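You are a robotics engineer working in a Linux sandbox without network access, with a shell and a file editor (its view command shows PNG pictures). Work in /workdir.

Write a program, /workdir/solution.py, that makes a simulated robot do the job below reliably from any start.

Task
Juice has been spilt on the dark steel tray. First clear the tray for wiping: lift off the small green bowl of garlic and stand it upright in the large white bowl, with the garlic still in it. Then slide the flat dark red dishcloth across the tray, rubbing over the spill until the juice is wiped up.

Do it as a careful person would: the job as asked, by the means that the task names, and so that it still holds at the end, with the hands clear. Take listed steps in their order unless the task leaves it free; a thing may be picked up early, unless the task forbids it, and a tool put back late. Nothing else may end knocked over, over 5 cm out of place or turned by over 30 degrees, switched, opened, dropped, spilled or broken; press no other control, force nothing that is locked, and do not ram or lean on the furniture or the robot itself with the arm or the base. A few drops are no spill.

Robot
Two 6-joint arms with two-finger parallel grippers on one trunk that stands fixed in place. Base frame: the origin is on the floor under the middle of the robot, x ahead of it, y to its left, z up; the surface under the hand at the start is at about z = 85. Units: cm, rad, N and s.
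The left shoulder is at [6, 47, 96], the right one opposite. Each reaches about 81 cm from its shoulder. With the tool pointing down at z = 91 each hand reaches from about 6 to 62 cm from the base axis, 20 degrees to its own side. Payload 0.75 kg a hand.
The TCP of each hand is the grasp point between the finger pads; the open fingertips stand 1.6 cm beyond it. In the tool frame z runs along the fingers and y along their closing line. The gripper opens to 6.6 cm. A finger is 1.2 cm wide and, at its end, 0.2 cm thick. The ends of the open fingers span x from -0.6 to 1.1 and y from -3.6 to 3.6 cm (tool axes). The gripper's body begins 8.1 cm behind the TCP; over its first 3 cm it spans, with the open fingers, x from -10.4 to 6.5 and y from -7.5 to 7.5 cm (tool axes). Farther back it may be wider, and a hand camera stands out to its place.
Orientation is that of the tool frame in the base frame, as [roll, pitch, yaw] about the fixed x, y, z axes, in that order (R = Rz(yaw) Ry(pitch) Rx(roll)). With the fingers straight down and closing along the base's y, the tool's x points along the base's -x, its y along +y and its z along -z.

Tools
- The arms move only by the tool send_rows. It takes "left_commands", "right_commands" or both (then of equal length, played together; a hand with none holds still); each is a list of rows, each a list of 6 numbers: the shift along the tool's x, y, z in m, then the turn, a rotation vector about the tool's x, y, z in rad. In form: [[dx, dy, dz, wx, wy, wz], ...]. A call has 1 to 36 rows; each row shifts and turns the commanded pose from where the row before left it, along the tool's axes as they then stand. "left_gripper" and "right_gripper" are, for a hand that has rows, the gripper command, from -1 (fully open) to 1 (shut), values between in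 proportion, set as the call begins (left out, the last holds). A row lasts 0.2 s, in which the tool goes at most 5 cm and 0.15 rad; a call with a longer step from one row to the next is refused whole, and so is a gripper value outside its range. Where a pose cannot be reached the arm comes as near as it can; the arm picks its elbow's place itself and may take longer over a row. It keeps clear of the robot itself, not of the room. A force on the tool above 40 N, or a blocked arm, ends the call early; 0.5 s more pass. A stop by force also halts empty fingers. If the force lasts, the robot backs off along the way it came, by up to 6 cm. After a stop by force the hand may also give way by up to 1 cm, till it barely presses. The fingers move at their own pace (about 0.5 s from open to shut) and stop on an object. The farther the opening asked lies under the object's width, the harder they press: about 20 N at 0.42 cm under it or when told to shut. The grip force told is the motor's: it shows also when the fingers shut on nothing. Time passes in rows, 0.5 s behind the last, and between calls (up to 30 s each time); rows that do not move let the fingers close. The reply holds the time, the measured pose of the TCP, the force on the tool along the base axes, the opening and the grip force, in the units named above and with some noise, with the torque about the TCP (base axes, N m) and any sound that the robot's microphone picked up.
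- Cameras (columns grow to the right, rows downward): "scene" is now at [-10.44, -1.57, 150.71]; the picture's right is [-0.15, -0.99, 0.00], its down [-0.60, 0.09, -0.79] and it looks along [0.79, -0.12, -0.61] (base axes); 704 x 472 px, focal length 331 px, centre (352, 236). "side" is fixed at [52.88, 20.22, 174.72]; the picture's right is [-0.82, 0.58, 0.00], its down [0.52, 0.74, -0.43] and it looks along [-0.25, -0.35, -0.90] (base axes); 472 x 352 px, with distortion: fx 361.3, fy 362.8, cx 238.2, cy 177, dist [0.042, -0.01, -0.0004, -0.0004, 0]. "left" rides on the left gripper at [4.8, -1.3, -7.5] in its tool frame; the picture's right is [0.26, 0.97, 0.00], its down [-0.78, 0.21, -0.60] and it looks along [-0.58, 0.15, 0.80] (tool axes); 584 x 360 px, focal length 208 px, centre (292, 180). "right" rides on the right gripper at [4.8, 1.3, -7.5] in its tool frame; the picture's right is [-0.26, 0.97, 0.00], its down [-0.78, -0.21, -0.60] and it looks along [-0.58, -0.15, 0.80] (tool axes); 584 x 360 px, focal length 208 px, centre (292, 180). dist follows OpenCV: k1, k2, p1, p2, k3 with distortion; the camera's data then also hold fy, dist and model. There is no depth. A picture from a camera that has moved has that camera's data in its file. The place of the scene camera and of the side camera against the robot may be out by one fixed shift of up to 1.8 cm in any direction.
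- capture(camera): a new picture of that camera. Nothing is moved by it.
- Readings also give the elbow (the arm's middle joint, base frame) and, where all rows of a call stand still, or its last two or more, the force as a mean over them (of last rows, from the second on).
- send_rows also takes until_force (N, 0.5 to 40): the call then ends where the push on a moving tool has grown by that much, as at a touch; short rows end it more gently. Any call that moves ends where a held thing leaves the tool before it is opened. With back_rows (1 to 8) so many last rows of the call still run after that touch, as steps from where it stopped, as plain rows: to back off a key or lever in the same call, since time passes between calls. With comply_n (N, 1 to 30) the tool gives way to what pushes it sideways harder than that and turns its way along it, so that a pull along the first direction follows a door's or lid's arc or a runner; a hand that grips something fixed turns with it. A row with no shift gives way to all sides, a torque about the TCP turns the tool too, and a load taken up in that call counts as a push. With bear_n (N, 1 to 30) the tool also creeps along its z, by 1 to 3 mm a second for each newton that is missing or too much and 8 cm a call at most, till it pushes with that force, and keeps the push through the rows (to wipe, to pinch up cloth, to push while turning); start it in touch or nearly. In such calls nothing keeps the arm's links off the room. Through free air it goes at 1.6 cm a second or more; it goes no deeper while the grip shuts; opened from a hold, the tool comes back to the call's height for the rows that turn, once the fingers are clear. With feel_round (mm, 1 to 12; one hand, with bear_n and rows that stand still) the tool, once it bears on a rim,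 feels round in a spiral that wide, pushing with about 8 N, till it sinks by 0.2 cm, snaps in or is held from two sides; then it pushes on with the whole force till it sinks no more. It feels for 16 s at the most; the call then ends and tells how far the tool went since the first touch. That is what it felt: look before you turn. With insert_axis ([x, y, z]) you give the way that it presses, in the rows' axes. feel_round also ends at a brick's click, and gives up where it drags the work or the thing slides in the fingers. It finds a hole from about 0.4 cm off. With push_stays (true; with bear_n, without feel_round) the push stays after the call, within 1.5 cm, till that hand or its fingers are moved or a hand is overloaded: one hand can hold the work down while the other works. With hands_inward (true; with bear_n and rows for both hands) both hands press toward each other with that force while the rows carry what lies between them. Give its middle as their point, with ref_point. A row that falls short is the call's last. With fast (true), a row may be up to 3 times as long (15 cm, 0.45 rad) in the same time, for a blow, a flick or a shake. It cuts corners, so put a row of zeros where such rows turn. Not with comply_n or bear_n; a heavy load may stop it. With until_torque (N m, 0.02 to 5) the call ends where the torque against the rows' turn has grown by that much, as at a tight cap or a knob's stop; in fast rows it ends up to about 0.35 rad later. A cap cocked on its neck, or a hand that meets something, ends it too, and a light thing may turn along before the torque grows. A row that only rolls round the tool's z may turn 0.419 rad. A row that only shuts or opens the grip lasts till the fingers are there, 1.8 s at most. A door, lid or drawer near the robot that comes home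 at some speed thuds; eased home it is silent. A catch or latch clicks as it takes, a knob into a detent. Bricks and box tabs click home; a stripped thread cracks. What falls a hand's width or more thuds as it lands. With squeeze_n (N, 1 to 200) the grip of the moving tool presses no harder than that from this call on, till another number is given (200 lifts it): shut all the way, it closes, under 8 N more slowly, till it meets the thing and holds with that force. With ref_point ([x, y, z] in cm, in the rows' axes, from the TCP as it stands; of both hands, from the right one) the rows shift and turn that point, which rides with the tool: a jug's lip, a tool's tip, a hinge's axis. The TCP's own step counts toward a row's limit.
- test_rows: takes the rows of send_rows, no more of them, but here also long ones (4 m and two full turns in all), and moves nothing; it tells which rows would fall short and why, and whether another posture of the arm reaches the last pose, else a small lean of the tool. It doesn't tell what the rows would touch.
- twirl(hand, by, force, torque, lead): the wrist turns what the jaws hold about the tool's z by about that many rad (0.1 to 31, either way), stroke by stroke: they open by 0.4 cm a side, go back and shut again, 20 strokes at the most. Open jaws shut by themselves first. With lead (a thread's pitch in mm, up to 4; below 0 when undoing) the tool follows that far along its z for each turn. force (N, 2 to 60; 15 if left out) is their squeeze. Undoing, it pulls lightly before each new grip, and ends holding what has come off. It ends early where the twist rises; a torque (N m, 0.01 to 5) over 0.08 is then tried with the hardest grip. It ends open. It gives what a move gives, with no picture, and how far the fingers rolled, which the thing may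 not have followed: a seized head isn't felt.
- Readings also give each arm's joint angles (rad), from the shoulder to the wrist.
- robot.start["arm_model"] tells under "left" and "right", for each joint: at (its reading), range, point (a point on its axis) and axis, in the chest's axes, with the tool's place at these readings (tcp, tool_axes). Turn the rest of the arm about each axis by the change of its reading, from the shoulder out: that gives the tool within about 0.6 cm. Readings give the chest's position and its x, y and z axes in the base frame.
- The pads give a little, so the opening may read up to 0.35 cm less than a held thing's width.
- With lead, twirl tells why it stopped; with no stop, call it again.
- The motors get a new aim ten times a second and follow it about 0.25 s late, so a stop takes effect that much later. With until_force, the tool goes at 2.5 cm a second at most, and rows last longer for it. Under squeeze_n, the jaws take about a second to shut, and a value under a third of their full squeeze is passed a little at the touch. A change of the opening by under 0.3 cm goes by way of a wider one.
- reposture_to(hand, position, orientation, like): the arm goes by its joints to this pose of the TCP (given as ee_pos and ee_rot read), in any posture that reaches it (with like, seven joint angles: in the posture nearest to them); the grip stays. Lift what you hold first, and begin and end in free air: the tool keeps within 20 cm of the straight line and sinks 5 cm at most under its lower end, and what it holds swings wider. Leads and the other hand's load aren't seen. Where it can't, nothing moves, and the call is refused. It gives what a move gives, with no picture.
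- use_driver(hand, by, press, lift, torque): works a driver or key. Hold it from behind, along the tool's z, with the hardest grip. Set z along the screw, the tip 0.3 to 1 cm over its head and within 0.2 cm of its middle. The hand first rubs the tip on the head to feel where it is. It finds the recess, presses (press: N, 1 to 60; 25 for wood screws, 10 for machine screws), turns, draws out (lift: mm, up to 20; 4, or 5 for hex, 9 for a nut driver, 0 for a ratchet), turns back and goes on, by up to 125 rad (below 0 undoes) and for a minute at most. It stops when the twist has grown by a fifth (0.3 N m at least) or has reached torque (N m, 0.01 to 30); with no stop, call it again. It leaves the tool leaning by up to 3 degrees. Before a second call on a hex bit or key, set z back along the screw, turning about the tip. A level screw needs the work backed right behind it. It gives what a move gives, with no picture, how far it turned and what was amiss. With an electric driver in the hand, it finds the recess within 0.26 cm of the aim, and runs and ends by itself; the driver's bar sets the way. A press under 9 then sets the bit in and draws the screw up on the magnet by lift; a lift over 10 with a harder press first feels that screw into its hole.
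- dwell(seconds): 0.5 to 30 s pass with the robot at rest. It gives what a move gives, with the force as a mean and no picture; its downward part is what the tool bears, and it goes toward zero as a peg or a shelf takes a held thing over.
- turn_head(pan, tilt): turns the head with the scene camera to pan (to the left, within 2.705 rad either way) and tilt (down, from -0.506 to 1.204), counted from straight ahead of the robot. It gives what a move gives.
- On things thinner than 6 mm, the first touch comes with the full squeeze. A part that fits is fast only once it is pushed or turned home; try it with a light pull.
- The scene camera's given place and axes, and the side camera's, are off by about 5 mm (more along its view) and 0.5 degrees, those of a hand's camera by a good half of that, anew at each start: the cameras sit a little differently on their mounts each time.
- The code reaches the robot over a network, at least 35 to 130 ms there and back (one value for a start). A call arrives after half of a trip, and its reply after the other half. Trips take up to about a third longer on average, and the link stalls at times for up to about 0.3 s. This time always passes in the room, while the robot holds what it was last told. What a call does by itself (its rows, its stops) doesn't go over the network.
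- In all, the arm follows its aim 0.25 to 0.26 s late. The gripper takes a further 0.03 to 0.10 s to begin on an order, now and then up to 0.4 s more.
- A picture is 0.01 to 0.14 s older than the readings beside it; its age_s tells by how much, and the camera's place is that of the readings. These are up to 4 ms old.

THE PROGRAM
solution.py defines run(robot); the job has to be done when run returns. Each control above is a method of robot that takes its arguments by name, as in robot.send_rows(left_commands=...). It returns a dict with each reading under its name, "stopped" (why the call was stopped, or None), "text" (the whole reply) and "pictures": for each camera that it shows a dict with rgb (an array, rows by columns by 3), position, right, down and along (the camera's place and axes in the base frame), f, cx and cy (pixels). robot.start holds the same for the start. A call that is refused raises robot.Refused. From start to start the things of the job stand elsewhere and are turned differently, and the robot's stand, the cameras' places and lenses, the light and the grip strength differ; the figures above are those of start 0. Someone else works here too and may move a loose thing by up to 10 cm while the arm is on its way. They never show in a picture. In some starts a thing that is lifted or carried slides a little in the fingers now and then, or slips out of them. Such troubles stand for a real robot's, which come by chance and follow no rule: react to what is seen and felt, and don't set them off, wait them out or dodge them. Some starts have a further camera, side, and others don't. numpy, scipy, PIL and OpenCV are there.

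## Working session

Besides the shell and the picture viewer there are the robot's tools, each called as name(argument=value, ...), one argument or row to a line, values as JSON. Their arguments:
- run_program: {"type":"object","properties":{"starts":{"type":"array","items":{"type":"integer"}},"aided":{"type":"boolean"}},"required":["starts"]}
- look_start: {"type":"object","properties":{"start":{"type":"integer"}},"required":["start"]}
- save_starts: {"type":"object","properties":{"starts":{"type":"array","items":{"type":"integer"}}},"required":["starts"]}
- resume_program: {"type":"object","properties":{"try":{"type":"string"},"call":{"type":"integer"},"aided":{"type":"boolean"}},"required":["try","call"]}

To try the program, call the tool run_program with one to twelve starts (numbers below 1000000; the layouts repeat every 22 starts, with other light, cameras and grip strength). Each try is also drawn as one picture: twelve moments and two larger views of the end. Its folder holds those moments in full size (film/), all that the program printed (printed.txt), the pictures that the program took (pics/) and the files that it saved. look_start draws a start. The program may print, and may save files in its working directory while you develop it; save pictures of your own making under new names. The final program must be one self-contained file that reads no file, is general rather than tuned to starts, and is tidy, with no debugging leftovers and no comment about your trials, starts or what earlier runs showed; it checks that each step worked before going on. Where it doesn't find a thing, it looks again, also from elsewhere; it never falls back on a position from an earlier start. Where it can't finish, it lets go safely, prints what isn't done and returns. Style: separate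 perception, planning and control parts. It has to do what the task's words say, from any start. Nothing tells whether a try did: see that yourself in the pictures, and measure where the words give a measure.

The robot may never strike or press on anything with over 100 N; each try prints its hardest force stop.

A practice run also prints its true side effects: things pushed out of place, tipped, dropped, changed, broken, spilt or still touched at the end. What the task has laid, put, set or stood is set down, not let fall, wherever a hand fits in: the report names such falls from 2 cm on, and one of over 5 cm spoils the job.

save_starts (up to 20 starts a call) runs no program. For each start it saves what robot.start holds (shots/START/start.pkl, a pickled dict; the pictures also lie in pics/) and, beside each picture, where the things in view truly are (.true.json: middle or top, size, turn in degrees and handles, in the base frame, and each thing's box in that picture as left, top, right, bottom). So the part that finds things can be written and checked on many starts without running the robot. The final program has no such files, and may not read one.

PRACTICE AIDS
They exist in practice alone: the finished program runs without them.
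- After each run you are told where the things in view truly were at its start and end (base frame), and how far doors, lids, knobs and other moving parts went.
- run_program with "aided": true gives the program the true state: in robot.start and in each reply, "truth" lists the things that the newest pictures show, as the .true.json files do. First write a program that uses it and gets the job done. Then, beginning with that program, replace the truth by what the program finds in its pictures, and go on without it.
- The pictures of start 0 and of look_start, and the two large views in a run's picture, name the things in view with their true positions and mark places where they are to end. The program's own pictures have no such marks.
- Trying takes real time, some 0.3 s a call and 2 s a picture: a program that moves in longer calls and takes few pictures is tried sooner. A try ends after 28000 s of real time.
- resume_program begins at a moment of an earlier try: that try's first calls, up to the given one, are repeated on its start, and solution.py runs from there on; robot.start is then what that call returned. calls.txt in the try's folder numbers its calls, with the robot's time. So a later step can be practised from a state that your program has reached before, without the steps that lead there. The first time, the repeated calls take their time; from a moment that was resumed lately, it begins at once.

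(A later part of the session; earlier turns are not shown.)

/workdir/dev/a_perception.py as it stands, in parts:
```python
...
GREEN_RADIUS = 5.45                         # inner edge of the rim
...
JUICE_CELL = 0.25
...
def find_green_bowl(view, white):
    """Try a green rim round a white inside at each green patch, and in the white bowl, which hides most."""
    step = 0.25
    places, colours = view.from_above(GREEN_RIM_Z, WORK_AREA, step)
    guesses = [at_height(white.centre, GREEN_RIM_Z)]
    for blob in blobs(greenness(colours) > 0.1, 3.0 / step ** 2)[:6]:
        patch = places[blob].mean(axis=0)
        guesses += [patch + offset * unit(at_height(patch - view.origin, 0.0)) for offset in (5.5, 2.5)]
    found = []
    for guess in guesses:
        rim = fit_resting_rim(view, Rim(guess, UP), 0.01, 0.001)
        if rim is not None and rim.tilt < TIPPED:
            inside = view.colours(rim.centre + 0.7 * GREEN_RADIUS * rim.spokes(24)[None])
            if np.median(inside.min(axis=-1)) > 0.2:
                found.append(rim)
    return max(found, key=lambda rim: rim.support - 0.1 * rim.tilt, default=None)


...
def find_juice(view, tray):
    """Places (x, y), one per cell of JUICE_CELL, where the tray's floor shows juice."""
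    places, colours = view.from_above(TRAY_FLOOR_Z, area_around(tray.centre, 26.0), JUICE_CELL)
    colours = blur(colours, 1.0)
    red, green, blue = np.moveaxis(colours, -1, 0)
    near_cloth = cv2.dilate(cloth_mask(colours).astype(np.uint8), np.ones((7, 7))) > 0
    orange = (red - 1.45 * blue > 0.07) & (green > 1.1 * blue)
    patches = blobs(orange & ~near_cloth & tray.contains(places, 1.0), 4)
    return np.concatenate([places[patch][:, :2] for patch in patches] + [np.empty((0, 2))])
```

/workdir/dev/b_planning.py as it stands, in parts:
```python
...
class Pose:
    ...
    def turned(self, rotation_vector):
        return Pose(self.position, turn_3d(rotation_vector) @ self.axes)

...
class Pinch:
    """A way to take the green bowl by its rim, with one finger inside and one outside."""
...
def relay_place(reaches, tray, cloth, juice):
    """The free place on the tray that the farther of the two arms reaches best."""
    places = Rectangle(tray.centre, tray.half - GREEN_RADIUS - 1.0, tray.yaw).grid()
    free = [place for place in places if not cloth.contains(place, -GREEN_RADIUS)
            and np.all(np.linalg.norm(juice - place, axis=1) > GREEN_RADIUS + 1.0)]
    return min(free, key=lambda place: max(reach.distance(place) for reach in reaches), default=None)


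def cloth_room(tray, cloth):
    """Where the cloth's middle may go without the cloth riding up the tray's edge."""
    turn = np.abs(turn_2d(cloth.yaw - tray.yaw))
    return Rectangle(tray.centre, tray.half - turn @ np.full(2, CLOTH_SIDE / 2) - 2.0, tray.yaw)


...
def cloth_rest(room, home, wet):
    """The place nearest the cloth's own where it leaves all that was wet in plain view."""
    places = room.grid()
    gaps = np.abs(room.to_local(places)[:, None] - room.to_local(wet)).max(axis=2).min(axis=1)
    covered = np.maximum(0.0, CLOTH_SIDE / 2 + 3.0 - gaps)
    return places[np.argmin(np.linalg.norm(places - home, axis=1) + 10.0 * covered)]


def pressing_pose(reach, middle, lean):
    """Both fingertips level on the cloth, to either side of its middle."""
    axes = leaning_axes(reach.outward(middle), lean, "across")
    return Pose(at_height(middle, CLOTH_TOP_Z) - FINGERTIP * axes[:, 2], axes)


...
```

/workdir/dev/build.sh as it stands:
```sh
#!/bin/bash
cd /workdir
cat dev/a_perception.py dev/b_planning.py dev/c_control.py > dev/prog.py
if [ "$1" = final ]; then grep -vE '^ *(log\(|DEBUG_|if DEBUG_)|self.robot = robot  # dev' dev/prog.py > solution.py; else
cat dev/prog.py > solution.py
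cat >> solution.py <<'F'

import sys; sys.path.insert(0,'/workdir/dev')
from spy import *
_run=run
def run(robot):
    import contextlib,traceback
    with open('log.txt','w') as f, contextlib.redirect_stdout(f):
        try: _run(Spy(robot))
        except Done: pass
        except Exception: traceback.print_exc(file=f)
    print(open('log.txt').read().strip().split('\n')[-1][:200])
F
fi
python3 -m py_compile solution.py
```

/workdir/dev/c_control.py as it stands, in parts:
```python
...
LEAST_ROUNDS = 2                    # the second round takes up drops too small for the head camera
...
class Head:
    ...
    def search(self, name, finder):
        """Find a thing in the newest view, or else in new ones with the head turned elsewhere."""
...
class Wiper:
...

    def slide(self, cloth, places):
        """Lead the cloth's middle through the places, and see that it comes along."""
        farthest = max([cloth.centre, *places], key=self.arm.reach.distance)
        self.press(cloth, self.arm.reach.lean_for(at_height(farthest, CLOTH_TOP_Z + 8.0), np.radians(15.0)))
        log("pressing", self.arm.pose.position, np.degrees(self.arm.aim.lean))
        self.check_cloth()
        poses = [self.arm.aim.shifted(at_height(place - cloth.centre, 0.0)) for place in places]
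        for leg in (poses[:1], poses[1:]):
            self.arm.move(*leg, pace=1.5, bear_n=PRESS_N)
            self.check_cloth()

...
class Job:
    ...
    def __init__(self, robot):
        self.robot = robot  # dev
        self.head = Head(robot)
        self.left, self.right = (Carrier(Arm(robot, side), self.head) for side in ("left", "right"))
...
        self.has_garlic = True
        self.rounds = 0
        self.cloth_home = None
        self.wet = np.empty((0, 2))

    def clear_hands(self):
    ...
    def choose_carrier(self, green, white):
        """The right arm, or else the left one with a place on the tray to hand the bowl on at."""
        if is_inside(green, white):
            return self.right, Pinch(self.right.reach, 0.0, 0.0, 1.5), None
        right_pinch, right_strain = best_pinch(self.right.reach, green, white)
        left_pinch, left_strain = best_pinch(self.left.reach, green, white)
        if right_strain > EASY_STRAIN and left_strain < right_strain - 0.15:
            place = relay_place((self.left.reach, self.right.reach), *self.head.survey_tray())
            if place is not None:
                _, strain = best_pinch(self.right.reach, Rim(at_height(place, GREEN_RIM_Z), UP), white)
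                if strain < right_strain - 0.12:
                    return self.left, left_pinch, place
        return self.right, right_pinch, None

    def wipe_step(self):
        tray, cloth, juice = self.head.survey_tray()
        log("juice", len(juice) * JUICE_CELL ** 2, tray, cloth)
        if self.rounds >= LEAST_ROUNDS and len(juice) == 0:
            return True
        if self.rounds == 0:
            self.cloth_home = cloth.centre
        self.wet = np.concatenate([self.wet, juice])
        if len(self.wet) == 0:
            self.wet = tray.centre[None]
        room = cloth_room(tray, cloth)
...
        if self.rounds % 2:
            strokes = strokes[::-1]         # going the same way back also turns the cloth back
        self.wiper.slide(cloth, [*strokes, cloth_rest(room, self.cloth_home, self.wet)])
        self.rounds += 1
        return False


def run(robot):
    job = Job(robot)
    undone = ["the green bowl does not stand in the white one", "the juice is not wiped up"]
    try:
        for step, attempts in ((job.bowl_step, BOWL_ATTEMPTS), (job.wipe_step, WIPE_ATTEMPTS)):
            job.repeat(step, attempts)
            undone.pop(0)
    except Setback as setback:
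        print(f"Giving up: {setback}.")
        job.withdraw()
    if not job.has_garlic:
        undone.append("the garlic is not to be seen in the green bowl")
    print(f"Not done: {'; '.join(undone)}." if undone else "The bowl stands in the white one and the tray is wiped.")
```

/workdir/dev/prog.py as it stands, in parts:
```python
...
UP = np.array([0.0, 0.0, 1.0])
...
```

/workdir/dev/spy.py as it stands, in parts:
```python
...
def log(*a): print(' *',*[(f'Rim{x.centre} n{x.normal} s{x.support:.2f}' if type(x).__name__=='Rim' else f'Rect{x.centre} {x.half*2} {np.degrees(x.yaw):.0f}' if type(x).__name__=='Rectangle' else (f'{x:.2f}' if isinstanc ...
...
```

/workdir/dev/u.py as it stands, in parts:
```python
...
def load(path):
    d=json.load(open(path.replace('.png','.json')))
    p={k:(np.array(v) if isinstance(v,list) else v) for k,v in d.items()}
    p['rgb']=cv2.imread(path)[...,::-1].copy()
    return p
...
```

```bash
cd /workdir; python3 - <<'E'
p='dev/c_control.py';s=open(p).read()
def sub(old,new):
    global s
    assert s.count(old)==1,old
    s=s.replace(old,new)
sub('''        if self.rounds % 2:
            strokes = strokes[::-1]         # going the same way back also turns the cloth back
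        self.wiper.slide(cloth, [*strokes, cloth_rest(room, self.cloth_home, self.wet)])
''','''        rest = cloth_rest(room, self.cloth_home.centre, self.wet)
        self.wiper.slide(cloth, [*strokes, rest], squaring_turn(cloth, self.cloth_home))
''')
sub("self.cloth_home = cloth.centre","self.cloth_home = cloth")
sub('''    def slide(self, cloth, places):
        """Lead the cloth's middle through the places, and see that it comes along."""
''','''    def slide(self, cloth, places, last_turn):
        """Lead the cloth's middle through the places, turn it on the last stretch, and see that it comes along."""
''')
sub('''        for leg in (poses[:1], poses[1:]):
''','''        poses[-1] = poses[-1].turned(last_turn * UP)
        for leg in (poses[:1], poses[1:]):
''')
open(p,'w').write(s)
p='dev/b_planning.py';s=open(p).read()
sub('''def pressing_pose(''','''def squaring_turn(cloth, home):
    """The least turn that lays the square cloth's edges as they lay at first."""
    return (home.yaw - cloth.yaw + np.pi / 4) % (np.pi / 2) - np.pi / 4


def pressing_pose(''')
open(p,'w').write(s)
E
dev/build.sh
```

```text
(no output)
```

run_program(
  starts=[106],
  aided=true,
)

```text
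start 106: the program ran to its end; ended at 160 s after 86 calls; force stops 0; side effects: none; picture: runs/022_start106/film.png
truly, at the start (base frame, cm): green bowl middle [56.5, 5.1, 88.0], turned -90.0 degrees; mince bowl top [32.5, -26.6, 85.7], turned 178.0 degrees; dark red dishcloth middle [41.7, 1.8, 86.0], its own corners [[35.6, 8.3, 85.7], [35.5, -4.2, 85.7], [36.0, -4.5, 86.3], [35.9, 8.0, 86.3]], 52% lying open; crescent key middle [31.8, 72.4, 117.3], slid to -0.0 (shut 0.0, open 0.3); round middle key middle [33.1, 73.1, 117.3], slid to -0.0 (shut 0.0, open 0.3); pulse key middle [34.4, 73.8, 117.3], slid to -0.0 (shut 0.0, open 0.3); teal chopper motor middle [31.2, 72.1, 108.3], turned -152.0 degrees; teal chopper lid middle [33.1, 73.1, 99.2], turned -66.0 degrees; large white bowl middle [32.5, -26.6, 89.3], turned 178.0 degrees; steel chopper bowl middle [33.1, 73.1, 91.6], turned -66.0 degrees; white chopper spindle middle [33.1, 73.1, 93.1], turned -90.0 degrees; cooker less key middle [35.3, 42.8, 91.0], slid to -0.0 (shut 0.0, open 0.2); cooker more key middle [35.3, 39.7, 91.0], slid to -0.0 (shut 0.0, open 0.2); steel stock pot middle [55.5, 47.4, 100.5], turned -90.0 degrees; dark steel tray middle [50.5, 13.1, 85.8], turned -90.0 degrees; cooker power key middle [35.3, 36.4, 91.0], slid to -0.0 (shut 0.0, open 0.2)
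truly, at the end (base frame, cm): green bowl middle [33.0, -25.5, 88.3], turned -99.0 degrees; mince bowl top [32.5, -26.6, 85.7], turned 178.0 degrees; dark red dishcloth middle [43.4, 4.7, 86.0], its own corners [[35.8, 9.3, 85.7], [39.0, -2.6, 85.7], [39.6, -2.7, 86.3], [36.1, 8.9, 86.3]], 54% lying open; cooker more key middle [35.3, 39.7, 91.0], slid to -0.0 (shut 0.0, open 0.2); cooker power key middle [35.3, 36.4, 91.0], slid to -0.0 (shut 0.0, open 0.2); cooker less key middle [35.3, 42.8, 91.0], slid to -0.0 (shut 0.0, open 0.2); brown bowl middle [29.5, -50.5, 87.6], turned -90.0 degrees; large white bowl middle [32.5, -26.6, 89.3], turned 178.0 degrees; steel stock pot middle [55.5, 47.4, 100.5], turned -90.0 degrees; soup spoon middle [36.0, -62.0, 85.9], turned -2.0 degrees; black induction cooker middle [50.7, 47.3, 88.0], turned -90.0 degrees; steel chopper bowl middle [33.1, 73.1, 91.6], turned -66.0 degrees; chopper cord middle [57.8, 22.8, 95.5]
truly, parts that move: crescent key slides from 0 (shut) to 3 (open) mm: -0 at the start, -0 to -0 on the way, -0 at the end; round middle key slides from 0 (shut) to 3 (open) mm: -0 at the start, -0 to -0 on the way, -0 at the end; pulse key slides from 0 (shut) to 3 (open) mm: -0 at the start, -0 to -0 on the way, -0 at the end; cooker less key slides from 0 (shut) to 2 (open) mm: -0 at the start, -0 to -0 on the way, -0 at the end; cooker more key slides from 0 (shut) to 2 (open) mm: -0 at the start, -0 to -0 on the way, -0 at the end; cooker power key slides from 0 (shut) to 2 (open) mm: -0 at the start, -0 to -0 on the way, -0 at the end; top right drawer unit drawer slides from 0 (shut) to 495 (open) mm: 0 at the start, 0 to 0 on the way, 0 at the end; left middle cupboard door turns from 0 (shut) to 108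 (open) degrees: 0 at the start, 0 to 0 on the way, 0 at the end
The bowl stands in the white one and the tray is wiped.
```

```bash
cd /workdir; python3 - <<'E'
def edit(p,pairs):
    s=open(p).read()
    for old,new in pairs:
        assert s.count(old)==1,old
        s=s.replace(old,new)
    open(p,'w').write(s)
edit('dev/a_perception.py',[
('''where the tray's floor shows juice."""''','''where the tray's floor shows juice; None if it is dry."""'''),
('''for patch in patches] + [np.empty((0, 2))])''','''for patch in patches]) if patches else None'''),
('''    """Try a green rim round a white inside at each green patch, and in the white bowl, which hides most."""''',
 '''    """Seek a green rim round a white inside at each green patch, and within the white bowl."""'''),
])
edit('dev/b_planning.py',[
('''            and np.all(np.linalg.norm(juice - place, axis=1) > GREEN_RADIUS + 1.0)]''',
 '''            and (juice is None or np.linalg.norm(juice - place, axis=1).min() > GREEN_RADIUS + 1.0)]'''),
])
s=open('dev/c_control.py').read()
old=s[s.index('        log("juice", len'):s.index('        room = cloth_room(tray, cloth)')]
edit('dev/c_control.py',[
(old,'''        log("juice", 0.0 if juice is None else len(juice) * JUICE_CELL ** 2, tray, cloth)
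        if self.wet is None:
            self.wet = self.head.search("the juice", lambda view: find_juice(view, tray))
            self.cloth_home = cloth
        elif juice is not None:
            self.wet = np.concatenate([self.wet, juice])
        elif self.rounds >= LEAST_ROUNDS:
            return True
'''),
('''        self.wet = np.empty((0, 2))
''','''        self.wet = None             # all places where juice has been seen
'''),
('Pinch(self.right.reach, 0.0, 0.0, 1.5), None','Pinch(self.right.reach, heading=0.0, raised=0.0, play=1.5), None'),
('''        """Lead the cloth's middle through the places, turn it on the last stretch, and see that it comes along."""''',
 '''        """Lead the cloth through the places, turning it on the last stretch; see that it comes along."""'''),
('''    print(f"Not done: {'; '.join(undone)}." if undone else "The bowl stands in the white one and the tray is wiped.")
''','''    if undone:
        print(f"Not done: {'; '.join(undone)}.")
    else:
        print("The green bowl stands in the white one and the tray is wiped.")
'''),
])
E
dev/build.sh final; grep -nE "log\(|DEBUG|dev\b|open\(" solution.py; awk 'length>110{print FILENAME": "FNR": "length}' solution.py; python3 - <<'E'
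import ast,re
src=open('/workdir/solution.py').read();t=ast.parse(src)
names=[n.name for n in ast.walk(t) if isinstance(n,(ast.FunctionDef,ast.ClassDef))]+[x.id for n in t.body if isinstance(n,ast.Assign) for x in n.targets]
print('unused:',[n for n in names if len(re.findall(r'\b'+n+r'\b',src))<2])
import sys,pickle,numpy as np;sys.path.insert(0,'/workdir');import solution
d=pickle.load(open('/workdir/shots/0/start.pkl','rb'))
class Fake:
    class Refused(Exception): pass
    start=d
    def send_rows(s,**k): return dict(d,stopped=None,text='')
    def turn_head(s,**k): return d
    def capture(s,camera): return {'pictures':{camera:dict(d['pictures'][camera],rgb=np.zeros_like(d['pictures'][camera]['rgb']))}}
solution.BOWL_ATTEMPTS=2;solution.run(Fake())
E
sed -n '/^class Wiper/,$p' solution.py
```

```text
unused: ['run']
Looking afresh: the white bowl is not to be seen.
Looking afresh: the white bowl is not to be seen.
Giving up: the white bowl is not to be seen.
Not done: the green bowl does not stand in the white one; the juice is not wiped up.
class Wiper:
    """Slides the cloth about the tray under the open fingertips of one hand."""

    def __init__(self, arm, head):
        self.arm, self.head = arm, head
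        self.pressing = False

    def hover(self, middle, lean, height, leeway):
        """Hold the hand over the cloth; returns its middle as the hand camera sees it."""
        press = pressing_pose(self.arm.reach, middle, lean)
        self.arm.move(press.backed(height + 3.0), press.backed(height), opening=5.0, pace=3.5)
        seen = find_cloth(self.arm.look(), area_around(middle, 22.0))
        if seen is None or gap_2d(seen.centre, middle) > leeway:
            raise Setback("the dishcloth is no longer where it was")
        return seen.centre

    def press(self, cloth, lean):
        """Come down by sight on the cloth's middle."""
        middle = self.hover(cloth.centre, lean, 11.0, 6.0)
        again = find_cloth(self.head.look())
        if again is not None and gap_2d(again.centre, cloth.centre) > 2.0:
            raise Setback("the dishcloth has been moved")
        middle = self.hover(middle, lean, 5.0, 2.0)
        self.arm.steer(pressing_pose(self.arm.reach, middle, lean).backed(1.5), pace=1.0)
        self.pressing = True
        self.arm.send([STILL] * 10, bear_n=PRESS_N)

    def check_cloth(self):
        pose = self.arm.pose
        if not shows_cloth_at(self.arm.look(), pose.position + 2.0 * pose.axes[:, 0]):
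            raise Setback("the dishcloth is not under the fingertips")

    def slide(self, cloth, places, last_turn):
        """Lead the cloth through the places, turning it on the last stretch; see that it comes along."""
        farthest = max([cloth.centre, *places], key=self.arm.reach.distance)
        self.press(cloth, self.arm.reach.lean_for(at_height(farthest, CLOTH_TOP_Z + 8.0), np.radians(15.0)))
        self.check_cloth()
        poses = [self.arm.aim.shifted(at_height(place - cloth.centre, 0.0)) for place in places]
        poses[-1] = poses[-1].turned(last_turn * UP)
        for leg in (poses[:1], poses[1:]):
            self.arm.move(*leg, pace=1.5, bear_n=PRESS_N)
            self.check_cloth()

    def lift_off(self):
        """Take the fingertips off the cloth; pressing has left the aim deeper than it was sent."""
        if self.pressing:
            self.pressing = False
            self.arm.move(self.arm.aim.backed(9.0), pace=1.5)
            self.arm.aim = Pose(self.arm.pose.position + 0.8 * UP, self.arm.aim.axes)


class Job:
    """The two steps. Each looks from parked hands, and acts unless it finds its work done."""

    def __init__(self, robot):
        self.head = Head(robot)
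        self.left, self.right = (Carrier(Arm(robot, side), self.head) for side in ("left", "right"))
        self.wiper = Wiper(self.left.arm, self.head)
        self.has_garlic = True
        self.rounds = 0
        self.cloth_home = None
        self.wet = None             # all places where juice has been seen

    def clear_hands(self):
        """Set down and let go whatever is held, and park both hands."""
        self.wiper.lift_off()
        for carrier in (self.left, self.right):
            carrier.let_go()
            carrier.arm.park()

    def withdraw(self):
        try:
            self.clear_hands()
        except Setback as setback:
            print(f"The hands are not parked: {setback}.")

    def repeat(self, step, attempts):
        trouble = "the attempts ran out"
        for _ in range(attempts):
            try:
                self.clear_hands()
                self.head.look()
                if step():
                    return
            except Setback as setback:
                trouble = setback
                print(f"Looking afresh: {setback}.")
        raise Setback(trouble)

    def bowl_step(self):
        white = self.head.search("the white bowl", find_white_bowl)
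        green = self.head.search("the green bowl", lambda view: find_green_bowl(view, white))
        carrier, pinch, place = self.choose_carrier(green, white)
        seen, close_view = carrier.hover(pinch, green)
        self.has_garlic = shows_garlic(close_view, seen)
        if is_inside(green, white) and min(seen.tilt, green.tilt) < LEANING:
            return True
        shift = self.head.align(seen, green)
        white.centre = white.centre + shift
        carrier.grip(seen, white)
        if place is None:
            carrier.stand_in(white)
        else:
            carrier.stand_on_tray(place + shift[:2], white)
        return False

    def choose_carrier(self, green, white):
        """The right arm, or else the left one with a place on the tray to hand the bowl on at."""
        if is_inside(green, white):
            return self.right, Pinch(self.right.reach, heading=0.0, raised=0.0, play=1.5), None
        right_pinch, right_strain = best_pinch(self.right.reach, green, white)
        left_pinch, left_strain = best_pinch(self.left.reach, green, white)
        if right_strain > EASY_STRAIN and left_strain < right_strain - 0.15:
            place = relay_place((self.left.reach, self.right.reach), *self.head.survey_tray())
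            if place is not None:
                _, strain = best_pinch(self.right.reach, Rim(at_height(place, GREEN_RIM_Z), UP), white)
                if strain < right_strain - 0.12:
                    return self.left, left_pinch, place
        return self.right, right_pinch, None

    def wipe_step(self):
        tray, cloth, juice = self.head.survey_tray()
        if self.wet is None:
            self.wet = self.head.search("the juice", lambda view: find_juice(view, tray))
            self.cloth_home = cloth
        elif juice is not None:
            self.wet = np.concatenate([self.wet, juice])
        elif self.rounds >= LEAST_ROUNDS:
            return True
        room = cloth_room(tray, cloth)
        strokes = rubbing_strokes(self.wiper.arm.reach, room, self.wet)
        rest = cloth_rest(room, self.cloth_home.centre, self.wet)
        self.wiper.slide(cloth, [*strokes, rest], squaring_turn(cloth, self.cloth_home))
        self.rounds += 1
        return False


def run(robot):
    job = Job(robot)
    undone = ["the green bowl does not stand in the white one", "the juice is not wiped up"]
    try:
        for step, attempts in ((job.bowl_step, BOWL_ATTEMPTS), (job.wipe_step, WIPE_ATTEMPTS)):
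            job.repeat(step, attempts)
            undone.pop(0)
    except Setback as setback:
        print(f"Giving up: {setback}.")
        job.withdraw()
    if not job.has_garlic:
        undone.append("the garlic is not to be seen in the green bowl")
    if undone:
        print(f"Not done: {'; '.join(undone)}.")
    else:
        print("The green bowl stands in the white one and the tray is wiped.")
```

```bash
cd /workdir; cp solution.py dev/final_v2.py; md5sum solution.py
```

```text
b2899e8fbb0480ed8f8aca8ee3931450  solution.py
```

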